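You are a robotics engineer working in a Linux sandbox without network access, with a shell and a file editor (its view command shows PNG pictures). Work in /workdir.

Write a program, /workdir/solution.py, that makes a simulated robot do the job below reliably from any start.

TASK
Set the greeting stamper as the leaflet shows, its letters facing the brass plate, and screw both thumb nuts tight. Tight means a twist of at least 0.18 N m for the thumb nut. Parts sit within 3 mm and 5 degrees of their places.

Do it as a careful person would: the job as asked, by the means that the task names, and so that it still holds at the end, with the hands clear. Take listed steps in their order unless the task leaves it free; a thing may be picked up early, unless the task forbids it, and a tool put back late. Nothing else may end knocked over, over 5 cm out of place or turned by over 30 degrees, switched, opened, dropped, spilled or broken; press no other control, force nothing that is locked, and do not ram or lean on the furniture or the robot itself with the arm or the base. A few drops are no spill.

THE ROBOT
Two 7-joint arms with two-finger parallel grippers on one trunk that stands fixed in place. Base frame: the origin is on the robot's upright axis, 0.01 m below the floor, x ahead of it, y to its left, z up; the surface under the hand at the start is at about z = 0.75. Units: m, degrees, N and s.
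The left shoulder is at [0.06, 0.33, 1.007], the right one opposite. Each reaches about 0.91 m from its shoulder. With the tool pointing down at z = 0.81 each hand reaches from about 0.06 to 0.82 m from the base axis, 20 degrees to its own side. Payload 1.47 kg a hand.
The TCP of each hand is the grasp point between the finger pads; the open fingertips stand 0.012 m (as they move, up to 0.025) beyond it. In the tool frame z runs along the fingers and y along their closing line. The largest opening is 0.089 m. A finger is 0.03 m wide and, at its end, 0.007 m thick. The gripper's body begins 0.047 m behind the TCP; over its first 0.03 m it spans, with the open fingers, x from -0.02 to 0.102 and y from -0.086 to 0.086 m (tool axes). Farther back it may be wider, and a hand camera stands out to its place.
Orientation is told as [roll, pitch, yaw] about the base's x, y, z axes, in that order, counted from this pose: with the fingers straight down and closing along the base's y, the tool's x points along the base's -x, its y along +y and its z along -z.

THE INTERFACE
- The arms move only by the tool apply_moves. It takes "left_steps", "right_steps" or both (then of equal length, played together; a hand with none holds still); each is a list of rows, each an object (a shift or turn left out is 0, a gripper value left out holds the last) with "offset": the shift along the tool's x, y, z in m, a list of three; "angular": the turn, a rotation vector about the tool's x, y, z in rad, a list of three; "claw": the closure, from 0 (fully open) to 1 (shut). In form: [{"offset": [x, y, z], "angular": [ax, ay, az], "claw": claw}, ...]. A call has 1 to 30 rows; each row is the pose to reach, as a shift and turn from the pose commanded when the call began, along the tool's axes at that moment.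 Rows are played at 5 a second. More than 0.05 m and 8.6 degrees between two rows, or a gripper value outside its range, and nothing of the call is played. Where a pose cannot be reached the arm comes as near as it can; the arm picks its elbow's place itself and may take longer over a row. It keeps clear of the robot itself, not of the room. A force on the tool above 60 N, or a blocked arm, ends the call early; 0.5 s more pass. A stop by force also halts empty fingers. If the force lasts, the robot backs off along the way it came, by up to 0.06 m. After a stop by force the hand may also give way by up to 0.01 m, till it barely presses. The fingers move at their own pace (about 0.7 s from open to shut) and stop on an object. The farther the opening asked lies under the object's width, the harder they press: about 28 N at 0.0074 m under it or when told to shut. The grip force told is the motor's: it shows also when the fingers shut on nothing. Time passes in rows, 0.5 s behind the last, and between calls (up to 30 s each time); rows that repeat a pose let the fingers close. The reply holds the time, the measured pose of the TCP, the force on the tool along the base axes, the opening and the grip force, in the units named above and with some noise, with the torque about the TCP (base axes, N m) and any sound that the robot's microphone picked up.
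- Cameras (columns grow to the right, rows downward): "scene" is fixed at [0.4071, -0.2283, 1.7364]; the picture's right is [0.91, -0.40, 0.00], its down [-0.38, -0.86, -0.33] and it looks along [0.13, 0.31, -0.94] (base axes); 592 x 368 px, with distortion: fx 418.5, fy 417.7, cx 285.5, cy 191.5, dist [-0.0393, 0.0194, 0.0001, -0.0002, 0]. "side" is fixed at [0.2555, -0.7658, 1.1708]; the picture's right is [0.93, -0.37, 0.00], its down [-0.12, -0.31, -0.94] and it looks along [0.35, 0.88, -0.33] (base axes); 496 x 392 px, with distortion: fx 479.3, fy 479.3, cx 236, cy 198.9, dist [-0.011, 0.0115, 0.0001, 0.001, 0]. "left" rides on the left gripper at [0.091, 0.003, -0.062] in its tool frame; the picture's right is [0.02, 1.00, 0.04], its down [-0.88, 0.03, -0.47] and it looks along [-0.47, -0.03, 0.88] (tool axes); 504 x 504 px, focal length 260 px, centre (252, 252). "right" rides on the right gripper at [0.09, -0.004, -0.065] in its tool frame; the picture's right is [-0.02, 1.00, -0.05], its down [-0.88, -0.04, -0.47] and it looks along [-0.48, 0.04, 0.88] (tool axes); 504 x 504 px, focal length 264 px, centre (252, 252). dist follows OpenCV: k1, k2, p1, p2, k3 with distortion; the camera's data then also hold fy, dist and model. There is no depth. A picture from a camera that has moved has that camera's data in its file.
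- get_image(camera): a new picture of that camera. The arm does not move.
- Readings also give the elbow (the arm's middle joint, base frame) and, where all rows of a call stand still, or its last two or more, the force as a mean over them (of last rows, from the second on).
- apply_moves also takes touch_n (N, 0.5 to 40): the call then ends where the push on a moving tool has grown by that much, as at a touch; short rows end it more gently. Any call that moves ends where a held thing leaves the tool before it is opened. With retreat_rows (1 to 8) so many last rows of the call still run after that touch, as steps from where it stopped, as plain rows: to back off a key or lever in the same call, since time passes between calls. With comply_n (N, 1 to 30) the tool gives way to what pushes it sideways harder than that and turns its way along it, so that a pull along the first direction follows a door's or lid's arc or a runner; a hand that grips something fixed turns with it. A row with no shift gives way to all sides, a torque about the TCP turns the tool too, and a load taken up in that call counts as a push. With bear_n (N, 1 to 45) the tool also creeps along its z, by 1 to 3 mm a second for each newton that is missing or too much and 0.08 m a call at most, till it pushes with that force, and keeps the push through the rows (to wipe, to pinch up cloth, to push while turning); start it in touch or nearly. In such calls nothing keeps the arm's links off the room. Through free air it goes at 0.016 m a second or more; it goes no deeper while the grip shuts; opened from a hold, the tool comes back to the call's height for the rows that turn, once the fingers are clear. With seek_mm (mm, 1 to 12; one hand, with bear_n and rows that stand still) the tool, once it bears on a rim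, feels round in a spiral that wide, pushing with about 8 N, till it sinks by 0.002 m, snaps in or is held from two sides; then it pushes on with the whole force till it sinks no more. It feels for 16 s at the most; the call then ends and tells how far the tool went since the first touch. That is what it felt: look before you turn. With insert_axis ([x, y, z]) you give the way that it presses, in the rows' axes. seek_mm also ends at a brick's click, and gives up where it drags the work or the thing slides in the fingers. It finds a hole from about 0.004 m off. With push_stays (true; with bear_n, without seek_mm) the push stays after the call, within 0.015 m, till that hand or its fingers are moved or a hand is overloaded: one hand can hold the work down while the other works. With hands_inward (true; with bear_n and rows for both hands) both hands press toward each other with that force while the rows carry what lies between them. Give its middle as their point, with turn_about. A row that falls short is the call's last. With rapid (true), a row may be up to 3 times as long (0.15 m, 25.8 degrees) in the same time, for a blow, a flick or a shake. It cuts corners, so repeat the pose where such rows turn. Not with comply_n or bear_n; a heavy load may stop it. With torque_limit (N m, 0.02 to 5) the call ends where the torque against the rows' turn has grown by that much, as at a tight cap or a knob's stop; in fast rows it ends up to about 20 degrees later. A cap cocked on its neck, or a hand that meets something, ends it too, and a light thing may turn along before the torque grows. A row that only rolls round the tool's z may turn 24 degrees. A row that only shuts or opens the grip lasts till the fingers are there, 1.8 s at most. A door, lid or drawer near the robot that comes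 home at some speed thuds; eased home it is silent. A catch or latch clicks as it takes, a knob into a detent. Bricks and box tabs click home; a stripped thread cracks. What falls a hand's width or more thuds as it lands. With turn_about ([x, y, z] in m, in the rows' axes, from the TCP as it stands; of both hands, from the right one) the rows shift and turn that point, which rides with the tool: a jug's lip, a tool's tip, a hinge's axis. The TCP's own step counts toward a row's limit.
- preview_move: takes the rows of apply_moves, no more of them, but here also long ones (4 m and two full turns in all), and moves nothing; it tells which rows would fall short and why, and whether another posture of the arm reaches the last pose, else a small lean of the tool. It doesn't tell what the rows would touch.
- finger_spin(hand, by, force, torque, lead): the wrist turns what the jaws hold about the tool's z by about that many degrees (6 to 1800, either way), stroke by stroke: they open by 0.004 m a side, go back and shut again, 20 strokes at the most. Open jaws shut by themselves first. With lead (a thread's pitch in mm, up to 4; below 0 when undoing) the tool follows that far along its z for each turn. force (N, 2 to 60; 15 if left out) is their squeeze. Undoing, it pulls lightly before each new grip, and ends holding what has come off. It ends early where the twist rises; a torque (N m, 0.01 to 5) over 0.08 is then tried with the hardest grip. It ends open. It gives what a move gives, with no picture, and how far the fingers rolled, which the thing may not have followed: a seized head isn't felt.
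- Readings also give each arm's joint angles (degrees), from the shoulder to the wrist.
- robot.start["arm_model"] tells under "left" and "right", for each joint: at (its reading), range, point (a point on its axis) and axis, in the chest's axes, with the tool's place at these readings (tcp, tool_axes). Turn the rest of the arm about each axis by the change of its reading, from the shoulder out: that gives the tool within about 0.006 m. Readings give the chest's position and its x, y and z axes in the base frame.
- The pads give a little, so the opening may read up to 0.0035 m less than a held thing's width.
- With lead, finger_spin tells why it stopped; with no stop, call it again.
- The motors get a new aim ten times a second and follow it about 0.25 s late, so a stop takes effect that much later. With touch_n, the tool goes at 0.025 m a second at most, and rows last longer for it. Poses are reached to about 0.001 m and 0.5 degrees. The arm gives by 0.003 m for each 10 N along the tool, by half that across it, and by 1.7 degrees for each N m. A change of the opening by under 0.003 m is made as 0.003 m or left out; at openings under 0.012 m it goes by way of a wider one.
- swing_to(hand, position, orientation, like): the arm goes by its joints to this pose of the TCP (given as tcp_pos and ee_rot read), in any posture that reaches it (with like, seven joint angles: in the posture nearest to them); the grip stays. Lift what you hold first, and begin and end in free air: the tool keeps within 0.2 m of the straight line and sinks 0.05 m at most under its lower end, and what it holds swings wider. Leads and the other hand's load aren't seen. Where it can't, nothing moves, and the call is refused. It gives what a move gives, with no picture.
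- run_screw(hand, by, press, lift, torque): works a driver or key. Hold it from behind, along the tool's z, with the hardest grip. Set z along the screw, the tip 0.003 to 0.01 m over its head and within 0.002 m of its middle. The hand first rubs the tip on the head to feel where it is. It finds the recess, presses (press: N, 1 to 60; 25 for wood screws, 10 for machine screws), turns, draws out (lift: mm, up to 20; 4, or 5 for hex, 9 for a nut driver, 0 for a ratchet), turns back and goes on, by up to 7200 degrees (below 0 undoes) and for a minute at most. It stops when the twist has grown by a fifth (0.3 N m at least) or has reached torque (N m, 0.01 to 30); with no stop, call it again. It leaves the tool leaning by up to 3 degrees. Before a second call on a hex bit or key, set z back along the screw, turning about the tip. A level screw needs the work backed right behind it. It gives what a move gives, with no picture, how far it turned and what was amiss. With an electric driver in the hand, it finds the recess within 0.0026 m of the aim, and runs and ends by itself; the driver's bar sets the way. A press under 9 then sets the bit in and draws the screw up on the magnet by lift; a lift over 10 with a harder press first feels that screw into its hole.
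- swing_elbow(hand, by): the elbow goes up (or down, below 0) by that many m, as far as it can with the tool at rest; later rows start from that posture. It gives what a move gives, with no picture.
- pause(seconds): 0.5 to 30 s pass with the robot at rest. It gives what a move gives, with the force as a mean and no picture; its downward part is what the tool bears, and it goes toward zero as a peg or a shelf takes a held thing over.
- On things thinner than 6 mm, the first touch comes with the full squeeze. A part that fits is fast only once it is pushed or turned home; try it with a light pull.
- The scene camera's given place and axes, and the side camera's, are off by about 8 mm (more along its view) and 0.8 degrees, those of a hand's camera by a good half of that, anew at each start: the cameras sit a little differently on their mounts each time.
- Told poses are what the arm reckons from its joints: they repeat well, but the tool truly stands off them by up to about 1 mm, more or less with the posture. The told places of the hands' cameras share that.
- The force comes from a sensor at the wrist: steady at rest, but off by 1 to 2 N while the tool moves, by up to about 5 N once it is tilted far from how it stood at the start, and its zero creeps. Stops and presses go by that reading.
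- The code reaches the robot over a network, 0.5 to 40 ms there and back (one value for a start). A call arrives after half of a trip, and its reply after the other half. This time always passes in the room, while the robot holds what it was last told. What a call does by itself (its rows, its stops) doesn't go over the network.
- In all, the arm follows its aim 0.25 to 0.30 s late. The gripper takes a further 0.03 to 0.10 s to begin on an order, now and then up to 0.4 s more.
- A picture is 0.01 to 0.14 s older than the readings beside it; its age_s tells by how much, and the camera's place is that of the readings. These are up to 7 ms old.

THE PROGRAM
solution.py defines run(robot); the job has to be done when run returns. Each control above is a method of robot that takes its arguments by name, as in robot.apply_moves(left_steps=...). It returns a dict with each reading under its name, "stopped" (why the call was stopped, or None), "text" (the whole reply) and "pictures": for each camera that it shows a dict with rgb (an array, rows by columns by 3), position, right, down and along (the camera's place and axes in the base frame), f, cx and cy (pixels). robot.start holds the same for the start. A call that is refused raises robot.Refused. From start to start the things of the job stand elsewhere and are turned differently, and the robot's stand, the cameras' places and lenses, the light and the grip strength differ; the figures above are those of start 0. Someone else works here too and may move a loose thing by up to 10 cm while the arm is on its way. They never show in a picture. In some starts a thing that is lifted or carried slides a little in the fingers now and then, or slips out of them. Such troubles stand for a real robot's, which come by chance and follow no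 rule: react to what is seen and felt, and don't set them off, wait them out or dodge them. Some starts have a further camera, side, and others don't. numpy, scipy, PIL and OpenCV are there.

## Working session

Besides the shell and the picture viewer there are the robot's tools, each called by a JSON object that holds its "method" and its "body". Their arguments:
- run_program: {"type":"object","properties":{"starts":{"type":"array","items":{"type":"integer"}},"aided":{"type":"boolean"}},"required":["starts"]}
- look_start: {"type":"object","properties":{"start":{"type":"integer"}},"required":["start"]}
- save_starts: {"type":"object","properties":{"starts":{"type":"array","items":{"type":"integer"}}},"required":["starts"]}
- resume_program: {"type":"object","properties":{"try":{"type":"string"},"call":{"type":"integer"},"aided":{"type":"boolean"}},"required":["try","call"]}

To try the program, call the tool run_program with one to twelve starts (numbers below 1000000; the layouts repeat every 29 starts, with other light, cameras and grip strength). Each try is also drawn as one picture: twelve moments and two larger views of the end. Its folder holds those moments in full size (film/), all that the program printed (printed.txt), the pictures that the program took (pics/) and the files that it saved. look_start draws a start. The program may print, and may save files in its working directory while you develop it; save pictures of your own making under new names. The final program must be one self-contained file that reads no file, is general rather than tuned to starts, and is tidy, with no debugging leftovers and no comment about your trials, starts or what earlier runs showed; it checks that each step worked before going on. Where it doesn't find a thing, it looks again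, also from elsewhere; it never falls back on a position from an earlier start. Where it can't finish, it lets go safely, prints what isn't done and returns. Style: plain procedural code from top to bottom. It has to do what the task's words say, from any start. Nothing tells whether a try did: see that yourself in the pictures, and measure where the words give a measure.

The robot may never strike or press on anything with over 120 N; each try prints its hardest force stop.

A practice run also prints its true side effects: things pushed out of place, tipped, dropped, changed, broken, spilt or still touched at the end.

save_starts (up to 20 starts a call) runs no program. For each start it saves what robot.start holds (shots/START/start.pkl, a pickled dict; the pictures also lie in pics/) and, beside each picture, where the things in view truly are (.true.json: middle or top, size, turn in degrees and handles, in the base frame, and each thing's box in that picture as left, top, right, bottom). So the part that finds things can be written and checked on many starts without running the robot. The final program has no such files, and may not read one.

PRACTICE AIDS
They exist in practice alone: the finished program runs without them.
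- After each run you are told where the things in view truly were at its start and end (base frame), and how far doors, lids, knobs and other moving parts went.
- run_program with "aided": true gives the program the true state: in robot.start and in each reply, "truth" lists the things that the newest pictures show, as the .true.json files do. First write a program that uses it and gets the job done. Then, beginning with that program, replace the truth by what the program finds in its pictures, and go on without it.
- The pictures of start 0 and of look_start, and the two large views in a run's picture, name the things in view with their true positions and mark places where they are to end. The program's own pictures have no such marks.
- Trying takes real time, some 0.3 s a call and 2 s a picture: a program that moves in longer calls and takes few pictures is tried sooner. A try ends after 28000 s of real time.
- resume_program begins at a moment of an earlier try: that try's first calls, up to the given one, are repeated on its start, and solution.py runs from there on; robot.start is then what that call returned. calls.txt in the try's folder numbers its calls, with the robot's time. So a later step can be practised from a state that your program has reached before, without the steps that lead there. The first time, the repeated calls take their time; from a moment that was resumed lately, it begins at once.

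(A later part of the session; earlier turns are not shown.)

```bash
cd /workdir && ls && cat build.sh && wc -l src/*.py && cat src/p1*.py src/p2*.py
```

```text
a.txt
b.txt
build.sh
c1.py
c2.py
c3.py
c4.py
c5.py
c6.py
c7.py
cal1.pkl
cal2.pkl
dev.py
lib0.py
mkres.py
mont.py
off.py
pics
runs
shots
solution.py
src
start0
t1.py
t2.py
t3.py
t4.py
t5.py
t6.py
t7.py
t8.py
tr.py
v
#!/bin/bash
cd /workdir; cat src/p[1-5].py src/p5b.py src/p6.py src/dev.py src/$1.py > solution.py; python -c "import solution"
   51 src/dev.py
  256 src/p1.py
  158 src/p2.py
  197 src/p3.py
  477 src/p4.py
  270 src/p5.py
   61 src/p5b.py
  137 src/p6.py
   10 src/x1.py
   13 src/x2.py
   16 src/x3.py
 1646 total
"""Assemble the greeting stamper: five type blocks, the cover and two thumb nuts.

Lengths are in mm and angles in degrees, except at the robot's interface.
Poses are 4x4 matrices in the base frame. All that is known is kept in the dict `job`.
"""
import functools
import itertools

import cv2
import numpy as np
from numpy.linalg import inv, norm
from scipy.optimize import least_squares
from scipy.spatial.transform import Rotation

SIDE = {"left": 1, "right": -1}
DOWN = np.diag([-1.0, 1.0, -1.0, 1.0])
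UP = np.array([0.0, 0.0, 1.0])


# ---------------------------------------------------------------- geometry

def nudge(values):
    """Pose(s) from shift and rotation vector, given as the last axis of six values."""
    values = np.asarray(values, float)
    poses = np.tile(np.eye(4), values.shape[:-1] + (1, 1))
    poses[..., :3, :3] = Rotation.from_rotvec(values[..., 3:6], degrees=True).as_matrix()
    poses[..., :3, 3] = values[..., :3]
    return poses


def shift(x=0.0, y=0.0, z=0.0):
    pose = np.eye(4)
    pose[:3, 3] = x, y, z
    return pose


def turn(x=0.0, y=0.0, z=0.0):
    return nudge([0, 0, 0, x, y, z])


def moved_to(pose, position):
    return shift(*(position - pose[:3, 3])) @ pose


def apply(pose, points):
    return np.asarray(points, float) @ pose[:3, :3].T + pose[:3, 3]


def rotation_vector(pose):
    return Rotation.from_matrix(pose[:3, :3]).as_rotvec(degrees=True)


def apart(first, second):
    """Distance and angle between two poses."""
    between = inv(first) @ second
    return norm(between[:3, 3]), norm(rotation_vector(between))


def unit(vector):
    return vector / np.maximum(norm(vector, axis=-1, keepdims=True), 1e-9)


def bearing(vector):
    return np.degrees(np.arctan2(vector[1], vector[0]))


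def wrap(angle, period=360):
    return (angle + period / 2) % period - period / 2


def lean_of(axis):
    """The rotation vector that tips the vertical over into this axis."""
    angle = np.degrees(np.arccos(np.clip(axis[2], -1, 1)))
    return unit(np.array([-axis[1], axis[0], 0.0])) * angle


def lean_and_yaw(pose):
    lean = lean_of(pose[:3, 2])
    return lean, bearing((turn(*-lean) @ pose)[:3, 0])


def box(x, y, z, rounded=False):
    """A solid from its three extents: (pose, half sizes, is it an upright cylinder)."""
    extents = np.array([x, y, z], float)
    return shift(*extents.mean(1)), np.ptp(extents, axis=1) / 2, rounded


def cylinder(x, radius, z):
    return box((x - radius, x + radius), (-radius, radius), z, True)


def clearance(points, solids):
    """The least distance from the points to the solids, below zero inside one."""
    least = np.inf
    middle = points.mean(0)
    extent = norm(points - middle, axis=1).max()
    for pose, half, rounded in solids:
        if norm(pose[:3, 3] - middle) - norm(half) - extent > min(least, 40):
            continue
        local = (points - pose[:3, 3]) @ pose[:3, :3]
        over = np.abs(local) - half
        if rounded:
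            over = np.c_[np.hypot(local[:, 0], local[:, 1]) - half[0], over[:, 2]]
        least = min(least, (norm(np.maximum(over, 0), axis=1) + np.minimum(over.max(1), 0)).min())
    return min(least, 40)


def hidden(eye, points, solids, margin):
    """Which points the solids, grown by the margin, hide from the eye."""
    covered = np.zeros(len(points), bool)
    for pose, half, rounded in solids:
        origin = apply(inv(pose), eye)
        rays = apply(inv(pose), points) - origin
        with np.errstate(all="ignore"):
            cuts = np.array([(sign * (half + margin) - origin) / rays for sign in (-1, 1)])
            enter, leave = cuts.min(0).max(1), cuts.max(0).min(1)
            if rounded:
                a, b = (rays[:, :2] ** 2).sum(1), rays[:, :2] @ origin[:2]
                root = np.sqrt(b * b - a * (origin[:2] @ origin[:2] - (half[0] + margin) ** 2))
                enter, leave = np.maximum(enter, (-b - root) / a), np.minimum(leave, (root - b) / a)
        covered |= (enter < leave) & (enter < 1) & (leave > 0)
    return covered


# ---------------------------------------------------------------- shapes of the parts and the hand
# An edge sample is a point and its direction. The parts' sizes are multiplied by job["scale"].
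# The brass plate and the blocks' front letters lie on each part's -y side.

def line(start, end, count, trim=0.12):
    start, end = np.array(start, float), np.array(end, float)
    points = start + (end - start) * np.linspace(trim, 1 - trim, count)[:, None]
    return np.c_[points, np.tile(unit(end - start), (count, 1))]


def rectangle(x, length, width, z, counts, trims=(0.14, 0.14)):
    corners = [(x + a * length / 2, b * width / 2, z) for a, b in ((-1, -1), (1, -1), (1, 1), (-1, 1))]
    return np.vstack([line(corners[i], corners[(i + 1) % 4], counts[i % 2], trims[i % 2]) for i in range(4)])


def uprights(length, width, z, count):
    return np.vstack([line((a * length / 2, b * width / 2, z[0]), (a * length / 2, b * width / 2, z[1]), count)
                      for a in (-1, 1) for b in (-1, 1)])


def circle(x, radius, z, count):
    a = np.arange(count) * 2 * np.pi / count
    return np.c_[x + radius * np.cos(a), radius * np.sin(a), 0 * a + z, -np.sin(a), np.cos(a), 0 * a]


POCKETS = (-48, -24, 0, 24, 48)
STUDS = (-78, 78)
FRAME_TOP, BLOCK_TOP, STUD_TOP = 15.5, 30, 50
BLOCK_SEAT, COVER_SEAT, NUT_SEAT, THREAD_START = 1.3, 31.8, 42, 47.6
HEAD_MIDDLE = 22.5
HEAD_HALF = np.array([10.8, 13.8, 7.5])

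SHAPES = {
    "frame": {
        "solids": [box((-94, 94), (-23, 23), (0, FRAME_TOP))] + [cylinder(x, 3, (0, STUD_TOP)) for x in STUDS],
        "edges": np.vstack([rectangle(0, 187.7, 45.73, FRAME_TOP, (44, 12), (0.04, 0.14)),
                            rectangle(0, 187.7, 46.1, 4.5, (0, 8))]
                           + [line((a * 34, b * 23.05, 4.5), (a * 86, b * 23.05, 4.5), 14, 0)
                              for a in (-1, 1) for b in (-1, 1)]
                           + [rectangle(x, 18.72, 22.65, FRAME_TOP, (5, 6)) for x in POCKETS]
                           + [circle(x * 1.002, 2, 49.7, 10) for x in STUDS]),
        "barrels": [(x, 3.1, heights, count) for x in STUDS for heights, count in (((17, 44), 8), ((43.5, 48), 4))]},
    "block": {
        "solids": [box((-10.8, 10.8), (-13.8, 13.8), (15, BLOCK_TOP)), box((-9, 9), (-11, 11), (0, 15))],
        "edges": np.vstack([rectangle(0, 21.5, 27.6, 30.35, (9, 11)), rectangle(0, 21.9, 28, 15.3, (9, 11)),
                            rectangle(0, 18.2, 22.1, 3.3, (6, 8)),
                            uprights(21.6, 27.7, (15, BLOCK_TOP), 6), uprights(18.2, 22.1, (3, 15), 5)]),
        "barrels": []},
    "cover": {
        "solids": [box((-94, 94), (-14, 14), (0, 10)), cylinder(0, 15, (39, 50)), cylinder(0, 11, (10, 56))],
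        "edges": np.vstack([rectangle(0, 187.65, 27.9, z, (36, 8), (0.04, 0.2)) for z in (0.1, 10)]
                           + [circle(x, 3.2, 10, 14) for x in STUDS] + [circle(0, 14.9, 50, 24)]),
        "barrels": [(0, 14.9, (41, 50), 4)]},
    "nut": {
        "solids": [cylinder(0, 12.9, (4.6, 12)), cylinder(0, 8, (0, 12.9))],
        "edges": np.vstack([circle(0, 12.75, 4.55, 30), circle(0, 12.1, 12.95, 36), circle(0, 2.9, 12.9, 16)]),
        "barrels": [(0, 12.85, (5, 12), 4)]},
}

# Outline of one finger in the tool frame, fully open and shut.
FINGER_EDGES = {
    "open": np.vstack([line((-14.45, 44.43, -22), (-14.45, 44.43, 6), 24, 0),
                       line((-10.5, 44.29, 10.53), (10.5, 44.29, 10.53), 16, 0),
                       line((15.12, 46.5, 10.53), (15.12, 49.8, 10.53), 5, 0),
                       line((15.85, 51.35, -4), (15.85, 51.35, 7.5), 10, 0)]),
    "shut": np.vstack([line((15.07, 2.2, 22.66), (15.07, 5.2, 22.66), 5, 0),
                       line((15.97, 5.98, 6), (15.97, 5.98, 21), 10, 0),
                       line((10.22, 8, 10.52), (10.22, 11, 10.52), 5, 0),
                       line((8.13, 12.92, -12), (8.13, 12.92, 5), 12, 0)]),
}
FULL_OPENING = 88.8


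def kind_of(name):
    """Parts are named like "frame", "red block" or "first nut"."""
    return name.split()[-1]


def solids_of(job, name, pose):
    scale = job["scale"]
    return [(pose @ shift(*place[:3, 3] * scale), half * scale, rounded)
            for place, half, rounded in SHAPES[kind_of(name)]["solids"]]


def other_solids(job, *left_out):
    return [solid for name, pose in job["parts"].items() if name not in left_out
            for solid in solids_of(job, name, pose)]


def fingertip(opening):
    """How far the fingertips stand beyond the TCP at this opening."""
    return np.sqrt(55 ** 2 - (opening / 2 - 8.95) ** 2) - 30.2


def hand_solids(opening):
    """Fingers, links and body in the tool frame."""
    inner, tip = opening / 2, fingertip(opening)
    solids = [box((-38, 38), (-56, 56), (-150, -47))]
    for side in (-1, 1):
        solids += [box((-16, 16), (side * inner, side * (inner + 7)), (tip - 14, tip)),
                   box((-16, 16), (side * inner, side * (inner + 13)), (tip - 48, tip - 14)),
                   box((-19, 19), (side * (inner - 3), side * (inner + 24)), (-50, tip - 46)),
                   box((-12, 12), (side * inner, side * (inner * 0.6 + 60)), (-80, tip - 60))]
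    return solids


def surface_points(solids, spacing):
    clouds = []
    for pose, half, rounded in solids:
        step = spacing * max(1, half.min() / 10)
        grid = np.array(list(itertools.product(*[np.linspace(-1, 1, int(2 * h / step) + 2) for h in half])))
        grid = grid[np.abs(grid).max(1) == 1]
        if rounded:
            grid[:, :2] /= np.maximum(norm(grid[:, :2], axis=1, keepdims=True), 1)
        clouds.append(apply(pose, grid * half))
    return np.vstack(clouds)


@functools.cache
def gripper_points(opening):
    plug, bracket = box((-66, -38), (-28, 28), (-120, -70)), box((38, 85), (-10, 10), (-120, -85))
    return surface_points(hand_solids(opening) + [plug, bracket, cylinder(0, 45, (-290, -150))], 9)


CAMERA_POINTS = surface_points([box((-15, 15), (-15, 15), (-28, 2))], 9)


def hand_points(job, hand, opening):
    """Points all over the hand and its camera, in the tool frame."""
    return np.vstack([gripper_points(round(opening)), apply(job["camera"][hand], CAMERA_POINTS)])


# ---------------------------------------------------------------- moving the arms

def tool_pose(job, hand):
    reply = job["reply"]
    pose = shift(*np.array(reply[hand + "_tcp_pos"]) * 1000)
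    pose[:3, :3] = Rotation.from_euler("xyz", reply[hand + "_ee_rot"], degrees=True).as_matrix()
    return pose @ DOWN


def opening_of(job, hand):
    return job["reply"][hand + "_width"] * 1000


def heading(job, hand, point):
    return bearing(point - job["shoulder"][hand])


def posture(job, hand, tool):
    """With the elbow up: the wrist's place, its distance from the shoulder, its bend and its roll.

    The roll runs from 0 to 360; the last joint's stops lie at both ends.
    """
    along = tool[:3, 2]
    flange = tool[:3, 3] - 247 * along - job["shoulder"][hand]
    forearm = unit(flange)
    for _ in range(4):
        outward = unit(forearm - (forearm @ along) * along)
        wrist = flange - 76 * outward
        span = norm(wrist)
        sag = np.arccos(np.clip((span ** 2 + 351.2 ** 2 - 297.7 ** 2) / (2 * span * 351.2), -1, 1)) + 0.2225
        forearm = wrist / span * np.cos(sag) - unit(UP - wrist * wrist[2] / span ** 2) * np.sin(sag)
    roll = SIDE[hand] * -bearing((-outward @ tool[:3, 0], outward @ tool[:3, 1])) % 360
    return wrist + job["shoulder"][hand], span, np.degrees(np.arccos(forearm @ along)), roll


def reachable(job, hand, tool):
    wrist, span, bend, roll = posture(job, hand, tool)
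    return (260 < span < 636 and 22 < bend < 140 and 28 < roll < 332
            and wrist[2] > job["board_top"] + 130 and wrist[0] > 230 and SIDE[hand] * tool[1, 3] > -200)


def path_between(job, hand, start, end, start_roll=None, step=35, angle_step=7.5):
    """Poses along the straight way, turning the way round that the wrist's stops allow."""
    lean, yaw = np.transpose(np.array([lean_and_yaw(pose @ DOWN) for pose in (start, end)], object))
    if start_roll is None:
        start_roll = posture(job, hand, start)[3]
    expected = (SIDE[hand] * (posture(job, hand, end)[3] - start_roll)
                + wrap(heading(job, hand, end[:3, 3]) - heading(job, hand, start[:3, 3])))
    swing = expected + wrap(yaw[1] - yaw[0] - expected)
    way = end[:3, 3] - start[:3, 3]
    count = 1 + int(max(norm(way) / step, (abs(swing) + norm(lean[1] - lean[0])) / angle_step))
    return [shift(*start[:3, 3] + way * t) @ turn(*lean[0] + (lean[1] - lean[0]) * t)
            @ turn(z=yaw[0] + swing * t) @ DOWN for t in np.arange(1, count + 1) / count]


def play(job, hand, poses, opening=None, **options):
    """Send the tool through the poses. Returns why it stopped, or None."""
    for first in range(0, len(poses), 30):
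        batch = poses[first:first + 30]
        steps = [inv(job["aim"][hand]) @ pose for pose in batch]
        rows = [{"offset": (step[:3, 3] / 1000).tolist(), "angular": np.radians(rotation_vector(step)).tolist()}
                for step in steps]
        if opening is not None:
            rows[0]["claw"] = float(np.clip(1 - opening / FULL_OPENING, 0, 1))
        job["reply"] = job["robot"].apply_moves(**{hand + "_steps": rows}, **options)
        reached, stopped = tool_pose(job, hand), job["reply"]["stopped"]
        error = inv(batch[-1]) @ reached
        error = np.r_[error[:3, 3], rotation_vector(error)]
        # Small errors are mostly the joints' play; larger ones mean that the commanded pose was changed.
        if stopped or np.abs(error).max() > 3:
            error *= np.abs(error) > 0.7
        else:
            error *= np.where(np.abs(error) > 1.2, 0.8, 0.1)
        job["aim"][hand] = reached if "bear_n" in options else batch[-1] @ nudge(error)
        if stopped or apart(reached, batch[-1])[0] > 6:
            return stopped or "fell short"
    return None


def glide(job, hand, target, opening=None, step=35, **options):
    roll = job["reply"][hand + "_joint angles"][6] + 180
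    return play(job, hand, path_between(job, hand, job["aim"][hand], target, roll, step), opening, **options)


def set_opening(job, hand, opening):
    play(job, hand, [job["aim"][hand]] * 3, opening)
    return opening_of(job, hand)


def rise(job, hand, height):
    return glide(job, hand, shift(z=height) @ job["aim"][hand], step=15)


def upright_tool(job, hand, position, roll, outward_lean=0.0):
    """A downward tool pose, by the wrist's roll and the fingers' lean away from the shoulder."""
    ahead = heading(job, hand, np.array(position, float))
    return shift(*position) @ turn(z=ahead) @ turn(y=-outward_lean) @ turn(z=SIDE[hand] * roll) @ DOWN


def straighten_arm(job, hand):
    """In free air, bring the arm back to its plain posture with the elbow up."""
    tool = job["aim"][hand]
    joints = job["reply"][hand + "_joint angles"]
    if abs(joints[2]) < 20:
        return
    like = [float(-SIDE[hand] * heading(job, hand, tool[:3, 3])), 0.0, 0.0, joints[3], 0.0, 70.0,
            float(posture(job, hand, tool)[3] - 180)]
    angles = Rotation.from_matrix((tool @ DOWN)[:3, :3]).as_euler("xyz", degrees=True)
    try:
        job["reply"] = job["robot"].swing_to(hand=hand, position=(tool[:3, 3] / 1000).tolist(),
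                                             orientation=angles.tolist(), like=like)
    except job["robot"].Refused:
        return
    if apart(tool_pose(job, hand), tool)[0] > 3:
        job["aim"][hand] = tool_pose(job, hand)


def park(job, hand):
    """Take a hand up and back to its own side, out of the other's way."""
    rest = upright_tool(job, hand, job["shoulder"][hand] + [360, 70 * SIDE[hand], 0], 70)
    if apart(job["aim"][hand], rest)[0] < 10:
        return
    headroom = job["board_top"] + 150 - job["aim"][hand][2, 3]
    if headroom > 0:
        rise(job, hand, headroom)
    glide(job, hand, rest)
    straighten_arm(job, hand)


def travel(job, hand, target):
    """Go up, across and down to the target, no higher than the things on the way ask for. True if it arrived."""
    park(job, "left" if hand == "right" else "right")
    points, held = hand_points(job, hand, opening_of(job, hand)), job["held"].get(hand)
    if held:
        points = np.vstack([points, surface_points(solids_of(job, *held), 9)])
    solids = other_solids(job, held and held[0]) + job["furniture"]
    start, roll = job["aim"][hand], job["reply"][hand + "_joint angles"][6] + 180
    ends = min(clearance(apply(pose, points), solids) for pose in (start, target))
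    if norm((target - start)[:2, 3]) > 40:
        # Loose parts may have been moved unseen, so a long way leads over the tallest of them.
        solids.append(box((0, 1200), (-900, 900), (0, job["board_top"] + 56)))
    for height in min(start[2, 3], target[2, 3]) + np.arange(0, 200, 12):
        raised = [shift(z=max(0, height - pose[2, 3])) @ pose for pose in (start, target)]
        across = path_between(job, hand, *raised, roll, step=25)
        if all(clearance(apply(pose, points), solids) > np.clip(ends - 3, 12, 18) for pose in raised + across):
            break
    ascent, descent = ([shift(z=z) @ pose for z in np.arange(0, height - pose[2, 3] - 0.1, 15)] + [top]
                       for pose, top in zip((start, target), raised))
    if play(job, hand, ascent[1:] + [raised[0]] + across + descent[::-1]):
        return False
    if abs(job["reply"][hand + "_joint angles"][2]) > 35:
        try:
            job["reply"] = job["robot"].swing_elbow(hand=hand, by=0.2)
        except job["robot"].Refused:
            pass
    return True
```

```bash
cd /workdir && cat src/p3.py src/p5.py
```

```text
# ---------------------------------------------------------------- pictures and edge fitting

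def told_camera(picture):
    pose = shift(*np.array(picture["position"]) * 1000)
    axes = np.array([picture["right"], picture["down"], picture["along"]]).T
    pose[:3, :3] = Rotation.from_matrix(axes).as_matrix()
    return pose


def make_view(job, hand, picture):
    smooth = cv2.GaussianBlur(np.asarray(picture["rgb"], np.float32), (0, 0), 0.7)
    return {"hand": hand, "tool": told_camera(picture) @ inv(job["told_camera"][hand]),
            "opening": opening_of(job, hand), "image": smooth,
            "focal": picture["f"], "centre": np.array([picture["cx"], picture["cy"]]) - 0.5}


def take_view(job, hand):
    job["reply"] = job["robot"].pause(seconds=0.5)
    return make_view(job, hand, job["robot"].get_image(camera=hand)["pictures"][hand])


def camera_of(job, view):
    return view["tool"] @ job["camera"][view["hand"]]


def to_pixels(view, points):
    """Pixels of points given in the camera's own frame."""
    return points[..., :2] / np.maximum(points[..., 2:], 1) * view["focal"] + view["centre"]


def project(job, view, points):
    return to_pixels(view, apply(inv(camera_of(job, view)), points))


def on_plane(job, view, pixel, height):
    """Where the ray through a pixel meets the level plane at this height."""
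    camera = camera_of(job, view)
    ray = camera[:3, :3] @ np.r_[(pixel - view["centre"]) / view["focal"], 1]
    return camera[:3, 3] + ray * (height - camera[2, 3]) / min(ray[2], -1e-3)


def lookup(image, pixels):
    """The image's values at a two-dimensional array of pixels."""
    pixels = pixels.astype(np.float32)
    return cv2.remap(image, pixels[..., 0], pixels[..., 1], cv2.INTER_LINEAR, borderMode=cv2.BORDER_REPLICATE)


def in_sight(job, view, points, solids=(), margin=1.5):
    """Which points lie in the picture, hidden neither by the hand nor by the solids."""
    pixels = project(job, view, points)
    inside = (pixels.min(1) > 5) & (pixels < np.array(view["image"].shape[1::-1]) - 6).all(1)
    hand = [(view["tool"] @ pose, half, rounded) for pose, half, rounded in hand_solids(view["opening"])]
    inside[inside] = ~hidden(camera_of(job, view)[:3, 3], points[inside], hand + list(solids), margin)
    return inside


def visible_edges(job, view, name, pose):
    """The part's edge samples, at nominal size, that this view shows. A fitted cover's count as the frame's."""
    shape = SHAPES[kind_of(name)]
    eye = apply(inv(pose), camera_of(job, view)[:3, 3]) / job["scale"]
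    samples = [shape["edges"]]
    for x, radius, (low, high), count in shape["barrels"]:
        for side in (-1, 1):
            a = np.arctan2(eye[1], eye[0] - x) + side * np.arccos(min(1, radius / np.hypot(eye[0] - x, eye[1])))
            foot = (x + radius * np.cos(a), radius * np.sin(a))
            samples.append(line(foot + (low,), foot + (high,), count))
    samples = np.vstack(samples)
    samples = samples[~hidden(eye, samples[:, :3], shape["solids"], -0.3)]
    margin = 0 if any(name == held for held, _ in job["held"].values()) else 1.5
    samples = samples[in_sight(job, view, apply(pose, samples[:, :3] * job["scale"]), other_solids(job, name), margin)]
    if name == "frame" and "cover" in job["fitted"]:
        on_cover = visible_edges(job, view, "cover", pose @ job["fitted"]["cover"])
        samples = np.vstack([samples, on_cover + [0, 0, COVER_SEAT, 0, 0, 0]])
    return samples


def trace(view, samples, poses):
    """Pixels and unit tangents of edge samples, for a stack of poses in the camera's frame."""
    rotations = np.swapaxes(poses[:, :3, :3], 1, 2)
    points = samples[:, :3] @ rotations + poses[:, None, :3, 3]
    pixels = to_pixels(view, points)
    return pixels, unit(to_pixels(view, points + samples[:, 3:] @ rotations) - pixels)


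def nearest_edges(view, pixels, tangents, reach):
    """Search across each sample for an edge. Returns its pixel, the normal and whether there is one."""
    normals = tangents[:, ::-1] * [1, -1]
    steps = np.arange(-reach - 1, reach + 1.01, 0.5)
    across = pixels[:, None] + normals[:, None] * steps[:, None]
    profile = np.mean([lookup(view["image"], across + tangents[:, None] * t) for t in (-1, 0, 1)], 0)
    slope = norm(profile[:, 2:] - profile[:, :-2], axis=2)
    peaks = (slope[:, 1:-1] >= slope[:, 2:]) & (slope[:, 1:-1] >= slope[:, :-2])
    best = np.argmax(np.sqrt(slope[:, 1:-1]) * peaks * np.exp(-0.6 * (steps[2:-2] / reach) ** 2), 1)
    index = np.arange(len(pixels))
    before, top, after = (slope[index, best + k] for k in range(3))
    offsets = steps[best + 2] + 0.25 * np.clip((before - after) / np.minimum(before - 2 * top + after, -1e-6), -1, 1)
    return pixels + normals * offsets[:, None], normals, peaks[index, best] & (top > 4.5)


def search_edges(sights, place, trials):
    """Of the trial parameters, those that put the samples on the clearest edges.

    `sights` lists (view, samples); `place` maps a stack of parameters to a stack of poses for each sight.
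    """
    scores = []
    softened = [cv2.GaussianBlur(view["image"], (0, 0), 0.9) for view, _ in sights]
    for batch in np.array_split(trials, 1 + len(trials) // 1500):
        score = np.zeros(len(batch))
        for (view, samples), image, poses in zip(sights, softened, place(batch)):
            pixels, tangents = trace(view, samples, poses)
            across, along = (norm(lookup(image, pixels + way) - lookup(image, pixels - way), axis=2)
                             for way in (tangents[..., ::-1] * [1.5, -1.5], tangents * 1.5))
            score += np.tanh((across - along) / 35).sum(1)
        scores.append(score)
    return trials[np.argmax(np.concatenate(scores))]


def fit_edges(sights, place, start, spread, reaches=(4, 3, 2, 1.5)):
    """Robust least squares on the edges, each parameter held to zero by its spread.

    Returns the parameters and the share of the samples that lie on an edge.
    """
    values, stiffness = np.array(start, float), 1 / np.maximum(spread, 1e-4) ** 2
    for reach in reaches:
        stack = values + np.vstack([np.zeros(len(values)), np.eye(len(values)) * 0.01])
        misses = []
        for (view, samples), poses in zip(sights, place(stack)):
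            pixels, tangents = trace(view, samples, poses)
            edges, normals, found = nearest_edges(view, pixels[0], tangents[0], reach)
            misses.append(((pixels - edges) * normals).sum(2)[:, found])
        misses = np.hstack(misses)
        slopes, change = (misses[1:] - misses[0]) / 0.01, np.zeros(len(values))
        for _ in range(10):
            weighted = slopes / (1 + ((misses[0] + change @ slopes) / (0.35 * reach)) ** 2) ** 2
            change = -np.linalg.solve(weighted @ slopes.T + np.diag(stiffness),
                                      weighted @ misses[0] + stiffness * values)
        values += change
    return values, np.sum(np.abs(misses[0] + change @ slopes) < 0.8) / sum(len(s) for _, s in sights)


def trial_grid(ranges, steps):
    axes = [np.linspace(-r, r, 2 * int(np.ceil(r / step)) + 1) for r, step in zip(ranges, steps)]
    return np.stack(np.meshgrid(*axes), -1).reshape(-1, len(axes))


def fit_part(job, views, name, pose, ranges, spread, axes=None):
    """Fit a part's pose to the views. Returns the pose and the share of its edges that were found.

    It is sought within `ranges` and then refined within `spread`: six values each, along and about `axes`.
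    """
    axes = shift(*pose[:3, 3]) if axes is None else axes
    sized = inv(axes) @ pose @ np.diag([job["scale"]] * 3 + [1])
    step = min(norm(camera_of(job, view)[:3, 3] - pose[:3, 3]) / view["focal"] for view in views) * 2.5
    angle_step = np.degrees(step / (85 if kind_of(name) in ("frame", "cover") else 16))
    values, quality = np.zeros(6), 0.0
    for stage in ("search", "fit"):
        sights = [(view, visible_edges(job, view, name, axes @ nudge(values) @ inv(axes) @ pose)) for view in views]
        sights = [(view, samples) for view, samples in sights if len(samples) >= 15]
        if not sights:
            return pose, 0.0
        cameras = [inv(camera_of(job, view)) @ axes for view, _ in sights]

        def place(stack):
            return [camera @ nudge(stack) @ sized for camera in cameras]

        if stage == "search":
            values = search_edges(sights, place, trial_grid(ranges, [step] * 3 + [angle_step] * 3))
        else:
            values, quality = fit_edges(sights, place, values, np.array(spread))
    return axes @ nudge(values) @ inv(axes) @ pose, quality


def finger_sights(views):
    """The fingers' outlines, each in the mean of all the views with that opening."""
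    sights = []
    for state, opening in (("open", FULL_OPENING), ("shut", 0)):
        alike = [view for view in views if abs(view["opening"] - opening) < 1]
        if alike:
            merged = dict(alike[0], image=np.mean([view["image"] for view in alike], 0))
            sights.append((merged, np.vstack([FINGER_EDGES[state], FINGER_EDGES[state] * [1, -1, 1, 1, -1, 1]])))
    return sights


def calibrate_on_fingers(job, hand, views):
    """Find how the camera truly sits on the hand from where it sees the fingers."""
    sights, told = finger_sights(views), job["told_camera"][hand]

    def place(stack):
        return [inv(nudge(stack) @ told)] * len(sights)

    values = search_edges(sights, place, trial_grid((13, 13, 15, 0, 0, 0), [1.0] * 6))
    values, quality = fit_edges(sights, place, values, np.array([5, 5, 5, 0.8, 0.5, 0.8]))
    if quality > 0.6:
        job["camera"][hand], job["finger_sights"][hand] = nudge(values) @ told, sights
    return quality > 0.6


# ---------------------------------------------------------------- choosing grasps
# A grip is the tool's pose in the part's frame. job["held"][hand] is the part's name and its pose in the tool frame.

APPROACH = 45
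FINGER_GAP = 6
WOUND_BACK = {"left": 290, "right": 70}


def grips_for(job, name):
    """The ways to hold a part, as (awkwardness, grip, width), the plainest first."""
    kind, scale = kind_of(name), job["scale"]
    all_round, leans = range(0, 360, 15), (0, 10, -10, 20, -20, 30, -30, 40, -40)
    centres, yaws, pitches, offsets, depth = {
        "block": ([(0, 0, HEAD_MIDDLE)], (0, 90, 180, 270), np.arange(-180, 180, 7.5), (0, 7, -7, 10, -10), 5),
        "nut": ([(0, 0, 8.2)], all_round, leans, (0, 6, -6, 10, -10), 4),
        "cover": ([(0, 0, 45)], all_round, leans, (0,), 10),
        "frame": ([(x, 0, 40) for x in STUDS], all_round, leans, (0,), 9)}[kind]
    grips = []
    for centre, yaw, pitch in itertools.product(centres, yaws, pitches):
        width = scale * {"block": 22 if yaw % 180 else 28, "nut": 26, "cover": 30, "frame": 6}[kind]
        aimed = shift(*np.array(centre) * scale) @ turn(z=yaw) @ turn(y=pitch) @ DOWN
        skew = 0.2 * abs(wrap(yaw - 90, 180)) * (kind == "cover")
        grips += [(abs(pitch) + 1.5 * abs(offset) + skew, aimed @ shift(offset, 0, depth * scale - fingertip(width)), width)
                  for offset in offsets]
    return sorted(grips, key=lambda grip: grip[0])


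def room_for(job, hand, tool, width, solids):
    """The hand's clearance when it takes or lets go of something at this tool pose; zero if it can't be there."""
    if tool[2, 2] > -0.48 or not reachable(job, hand, tool):
        return 0.0
    shut, spread = (hand_points(job, hand, opening) for opening in (width, width + 2 * FINGER_GAP))
    room = clearance(apply(tool, shut), solids)
    if room > 1.5:
        room = min(room, clearance(apply(tool, np.vstack([spread, spread - 22 * UP])), solids))
    return room if room > 1.5 else 0.0


def seats_for(job, name, seat):
    """The poses, alike by the part's symmetry, at which it enters a seat given in the frame's own axes."""
    yaws = {"nut": range(0, 360, 10), "cover": (0, 180)}.get(kind_of(name), (0,))
    return [job["parts"]["frame"] @ seat @ turn(z=yaw) for yaw in yaws]


def best_entry(job, hand, name, seat, grip, width):
    """The seat's pose that suits this grip best and what it costs, or None if the grip can't seat the part."""
    lean = norm(lean_of(-grip[:3, 2]))
    if lean > {"nut": 4, "cover": 32, "block": 24}[kind_of(name)] or (name in NUTS and norm(grip[:2, 3]) > 2):
        return None
    solids = other_solids(job, name) + job["furniture"]
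    roll = WOUND_BACK[hand] if name in NUTS else 180
    for pose in sorted(seats_for(job, name, seat), key=lambda pose: abs(posture(job, hand, pose @ grip)[3] - roll)):
        room = room_for(job, hand, pose @ grip, width, solids)
        if room:
            return pose, 12 / room + 0.1 * max(posture(job, hand, pose @ grip)[1] - 560, 0)
    return None


def free_grips(job, name, pose, grips):
    """Yield those of the grips with which a hand can take the part from this pose, as (cost, hand, grip, width)."""
    solids = other_solids(job, name) + job["furniture"]
    for (cost, grip, width), hand in itertools.product(grips, SIDE):
        room = room_for(job, hand, pose @ grip, width, solids)
        if room:
            beside = clearance(apply(pose @ grip, gripper_points(round(width + 2 * FINGER_GAP))), other_solids(job, name))
            stretch = max(posture(job, hand, pose @ grip)[1] - 560, 0)
            yield cost + 12 / room + 60 / beside + 0.1 * stretch, hand, grip, width


def nearer_hand(job, point):
    return min(SIDE, key=lambda hand: norm(point - job["shoulder"][hand]))


def free_spots(job, name, seat):
    """Places on the board to set a part down, handy for the hand that will seat it, as (cost, place)."""
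    board, half = job["board"]
    target = apply(job["parts"]["frame"], seat[:3, 3])
    shoulder, solids = job["shoulder"][nearer_hand(job, target)], other_solids(job, name)
    places = apply(board, trial_grid((*(half - 30), 0), (20, 20, 1)) + UP * job["board_top"])
    spots = [(max(norm((place - shoulder)[:2]), 580) + 0.1 * norm(place - target), place)
             for place in places if clearance(place[None], solids) >= 40]
    return sorted(spots, key=lambda spot: spot[0])


def best_stop(job, hand, name, grip, width, spots):
    """Where and how to set down a part held like this, upright if possible, as (cost, pose); or None."""
    others = other_solids(job, name)
    outline = surface_points(solids_of(job, name, np.eye(4)), 9)
    faces = [turn()] + [turn(x=90), turn(x=-90), turn(y=90), turn(y=-90)] * (name in BLOCKS)
    for face in faces:
        if (face @ grip)[2, 2] > -0.48:
            continue
        resting = shift(z=-apply(face, outline)[:, 2].min()) @ face
        if apply(resting @ grip, hand_points(job, hand, width))[:, 2].min() < 1.6:
            continue
        for cost, place in spots:
            choices = []
            for yaw in range(0, 360, 15) if norm((place - job["shoulder"][hand])[:2]) < 850 else ():
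                pose = shift(*place) @ turn(z=yaw) @ resting
                if reachable(job, hand, pose @ grip) and board_margin(job, apply(pose, outline)).min() > 8:
                    choices.append((abs(posture(job, hand, pose @ grip)[3] - 90), yaw, pose))
            for _, _, pose in sorted(choices):
                if (clearance(apply(pose, outline), others) > 28 and room_for(job, hand, pose @ grip, width, others) > 10
                        and room_for(job, hand, pose @ grip, width, job["furniture"])):
                    return cost + 500 * (1 - face[2, 2]), pose
    return None


def choose_grip(job, name, seat):
    """A hand, grip and width that take the part straight to its seat or else to a better place; or None."""
    options = sorted(free_grips(job, name, job["parts"][name], grips_for(job, name)), key=lambda option: option[0])
    plans = []
    for cost, hand, grip, width in options:
        if plans and cost > min(plan[0] for plan in plans):
            break
        entry = best_entry(job, hand, name, seat, grip, width)
        if entry:
            plans.append((cost + entry[1], hand, grip, width))
    if not plans:
        spots = free_spots(job, name, seat)
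        for cost, hand, grip, width in options:
            stop = best_stop(job, hand, name, grip, width, spots)
            if stop:
                plans.append((cost + stop[0], hand, grip, width))
                if stop[1][2, 2] > 0.9 and len(plans) >= 6:
                    break
    return min(plans, key=lambda plan: plan[0])[1:] if plans else None


# ---------------------------------------------------------------- handling the parts

def creep(job, hand, target, step, force=4):
    """Move slowly until the target or a touch. Returns how far short of the target the tool stopped."""
    glide(job, hand, target, step=step, touch_n=force)
    return apart(tool_pose(job, hand), target)[0]


def let_go(job, hand):
    """Open the fingers a little, draw them back along their length and open them fully."""
    set_opening(job, hand, opening_of(job, hand) + 2 * FINGER_GAP)
    if hand in job["held"]:
        name, in_hand = job["held"].pop(hand)
        job["parts"][name] = tool_pose(job, hand) @ in_hand
    glide(job, hand, job["aim"][hand] @ shift(z=-30), step=6)
    rise(job, hand, max(job["board_top"] + 125 - job["aim"][hand][2, 3], 10))
    set_opening(job, hand, FULL_OPENING)


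def pick(job, hand, name, grip, width):
    """Look at the part once more from close by, then go down and grip it. True if the fingers hold it."""
    pose = job["parts"][name]
    views = look_from(job, hand, pose @ grip @ shift(z=-APPROACH))
    yaw_range = 0 if name in NUTS else 3
    if views:
        pose, quality = fit_part(job, views, name, pose, (3, 3, 0, 0, 0, yaw_range), (3, 3, 0.3, 0, 0, yaw_range))
    if not views or quality < 0.5:
        return False
    job["parts"][name] = pose
    set_opening(job, hand, width + 2 * FINGER_GAP)
    glide(job, hand, pose @ grip @ shift(z=-25), step=8)
    if creep(job, hand, pose @ grip, 2.5) > 2.5:
        glide(job, hand, job["aim"][hand] @ shift(z=-APPROACH), step=10)
        set_opening(job, hand, FULL_OPENING)
        return False
    if not -5 < set_opening(job, hand, max(width - 12, 0)) - width < 2:
        set_opening(job, hand, width + FINGER_GAP)
        let_go(job, hand)
        return False
    in_hand = inv(tool_pose(job, hand)) @ pose
    centring = shift(y=-apply(in_hand, grip[:3, 3])[1])
    job["held"][hand], job["grip_width"] = (name, moved_to(inv(grip), (centring @ in_hand)[:3, 3])), width
    return True


def still_held(job, hand):
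    return opening_of(job, hand) > job["grip_width"] - 7


def check_hold(job, hand, view):
    """Measure how the part sits in the fingers, where it can slide and swivel. False if it isn't seen there."""
    name, in_hand = job["held"][hand]
    expected, axes = view["tool"] @ in_hand, view["tool"] @ shift(*middle_of(job, name, in_hand))
    swivel = 3 * (name == "cover")
    pose, quality = fit_part(job, [view], name, expected, (0,) * 6, (0.5, 0.1, 0.1, 0.2, 0.2, swivel + 0.3), axes)
    slid, slid_quality = fit_part(job, [view], name, expected, (7, 0, 9, 0, 24, swivel),
                                  (9, 0.1, 9, swivel + 0.3, 20, swivel + 0.3), axes)
    distance, angle = apart(expected, slid)
    if (distance > 1.5 or angle > 4.5) and slid_quality > quality:
        pose, quality = slid, slid_quality
    if quality > 0.45:
        job["held"][hand], job["parts"][name] = (name, inv(view["tool"]) @ pose), pose
    return quality > 0.45 and still_held(job, hand)


def set_frame(job, pose):
    job["parts"]["frame"] = pose
    job["parts"].update({name: pose @ seat for name, seat in job["fitted"].items()})


def refit_frame(job, views, reach=4):
    """Update the frame's pose from new views. False if it isn't near where it was."""
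    pose, quality = fit_part(job, views, "frame", job["parts"]["frame"], (reach, reach, 0, 0, 0, reach * 0.7),
                             (10, 10, 1, 0, 0, 10))
    if quality > 0.45:
        set_frame(job, pose)
    return quality > 0.45


def set_aside(job, hand, seat):
    """Set the held part down on a free spot from which it can be taken anew."""
    name, in_hand = job["held"][hand]
    stop = best_stop(job, hand, name, inv(in_hand), job["grip_width"], free_spots(job, name, seat))
    if stop and still_held(job, hand):
        tool = stop[1] @ inv(in_hand)
        if travel(job, hand, shift(z=60) @ tool) and creep(job, hand, shift(z=8) @ tool, 5) < 2:
            creep(job, hand, shift(z=-3) @ tool, 1)
    let_go(job, hand)


def line_up(job, hand, seat, height):
    """Hover with the held part over its seat and look at both. Returns the tool pose that seats it, or None."""
    name = job["held"][hand][0]
    for looked in (False, True):
        grip = inv(job["held"][hand][1])
        entry = best_entry(job, hand, name, seat, grip, job["grip_width"])
        if entry is None or looked:
            return entry and entry[0] @ grip
        hover = shift(z=height) @ entry[0] @ grip
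        if norm((hover - job["aim"][hand])[:2, 3]) < 10:
            glide(job, hand, moved_to(hover, np.r_[hover[:2, 3], job["aim"][hand][2, 3]]))
            arrived = not glide(job, hand, hover, step=8)
        else:
            arrived = travel(job, hand, hover)
        view = take_view(job, hand)
        if not (check_hold(job, hand, view) and arrived and refit_frame(job, [view])):
            return None


def insert(job, hand, seat, depth):
    """Lower the held part this deep into its seat, trying again where it lands on the rim. True if it is home."""
    high = job["board_top"] + 70 - apply(job["parts"]["frame"], seat[:3, 3])[2]
    if line_up(job, hand, seat, max(high, depth + 20)) is None:
        return False
    for x, y in ((0, 0), (0, 0), (1, 0), (-1, 0), (0, 1), (0, -1)):
        tool = line_up(job, hand, seat, depth + 5)
        if tool is None:
            return False
        tool = tool @ shift(x, y)
        glide(job, hand, shift(z=depth + 3) @ tool, step=1)
        creep(job, hand, shift(z=-1.5) @ tool, min(depth / 4, 1.2), force=10)
        if tool_pose(job, hand)[2, 3] - tool[2, 3] < 1.4 and still_held(job, hand):
            return True
        rise(job, hand, tool[2, 3] + depth + 5 - job["aim"][hand][2, 3])
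    return False


def is_seated(job, hand, name, seat):
    """Look from the plate's side whether the part sits in its seat, and a block with its letter to the front."""
    pose = job["parts"][name]
    views = view_facing(job, middle_of(job, name, pose), -job["parts"]["frame"][:3, 1], 75, [hand])
    if not views or not refit_frame(job, views):
        return False
    wanted = min(seats_for(job, name, seat), key=lambda other: apart(other, pose)[1])
    pose, quality = fit_part(job, views, name, wanted, (0,) * 6, (1, 0.3, 2, 1, 1, 1))
    distance, angle = apart(pose, wanted)
    faces_front = name not in BLOCKS or (lettering_misfit(job, views, name, pose)
                                         < lettering_misfit(job, views, name, pose @ turn(z=180)))
    return quality > 0.45 and distance < 2 and angle < 4 and faces_front
```

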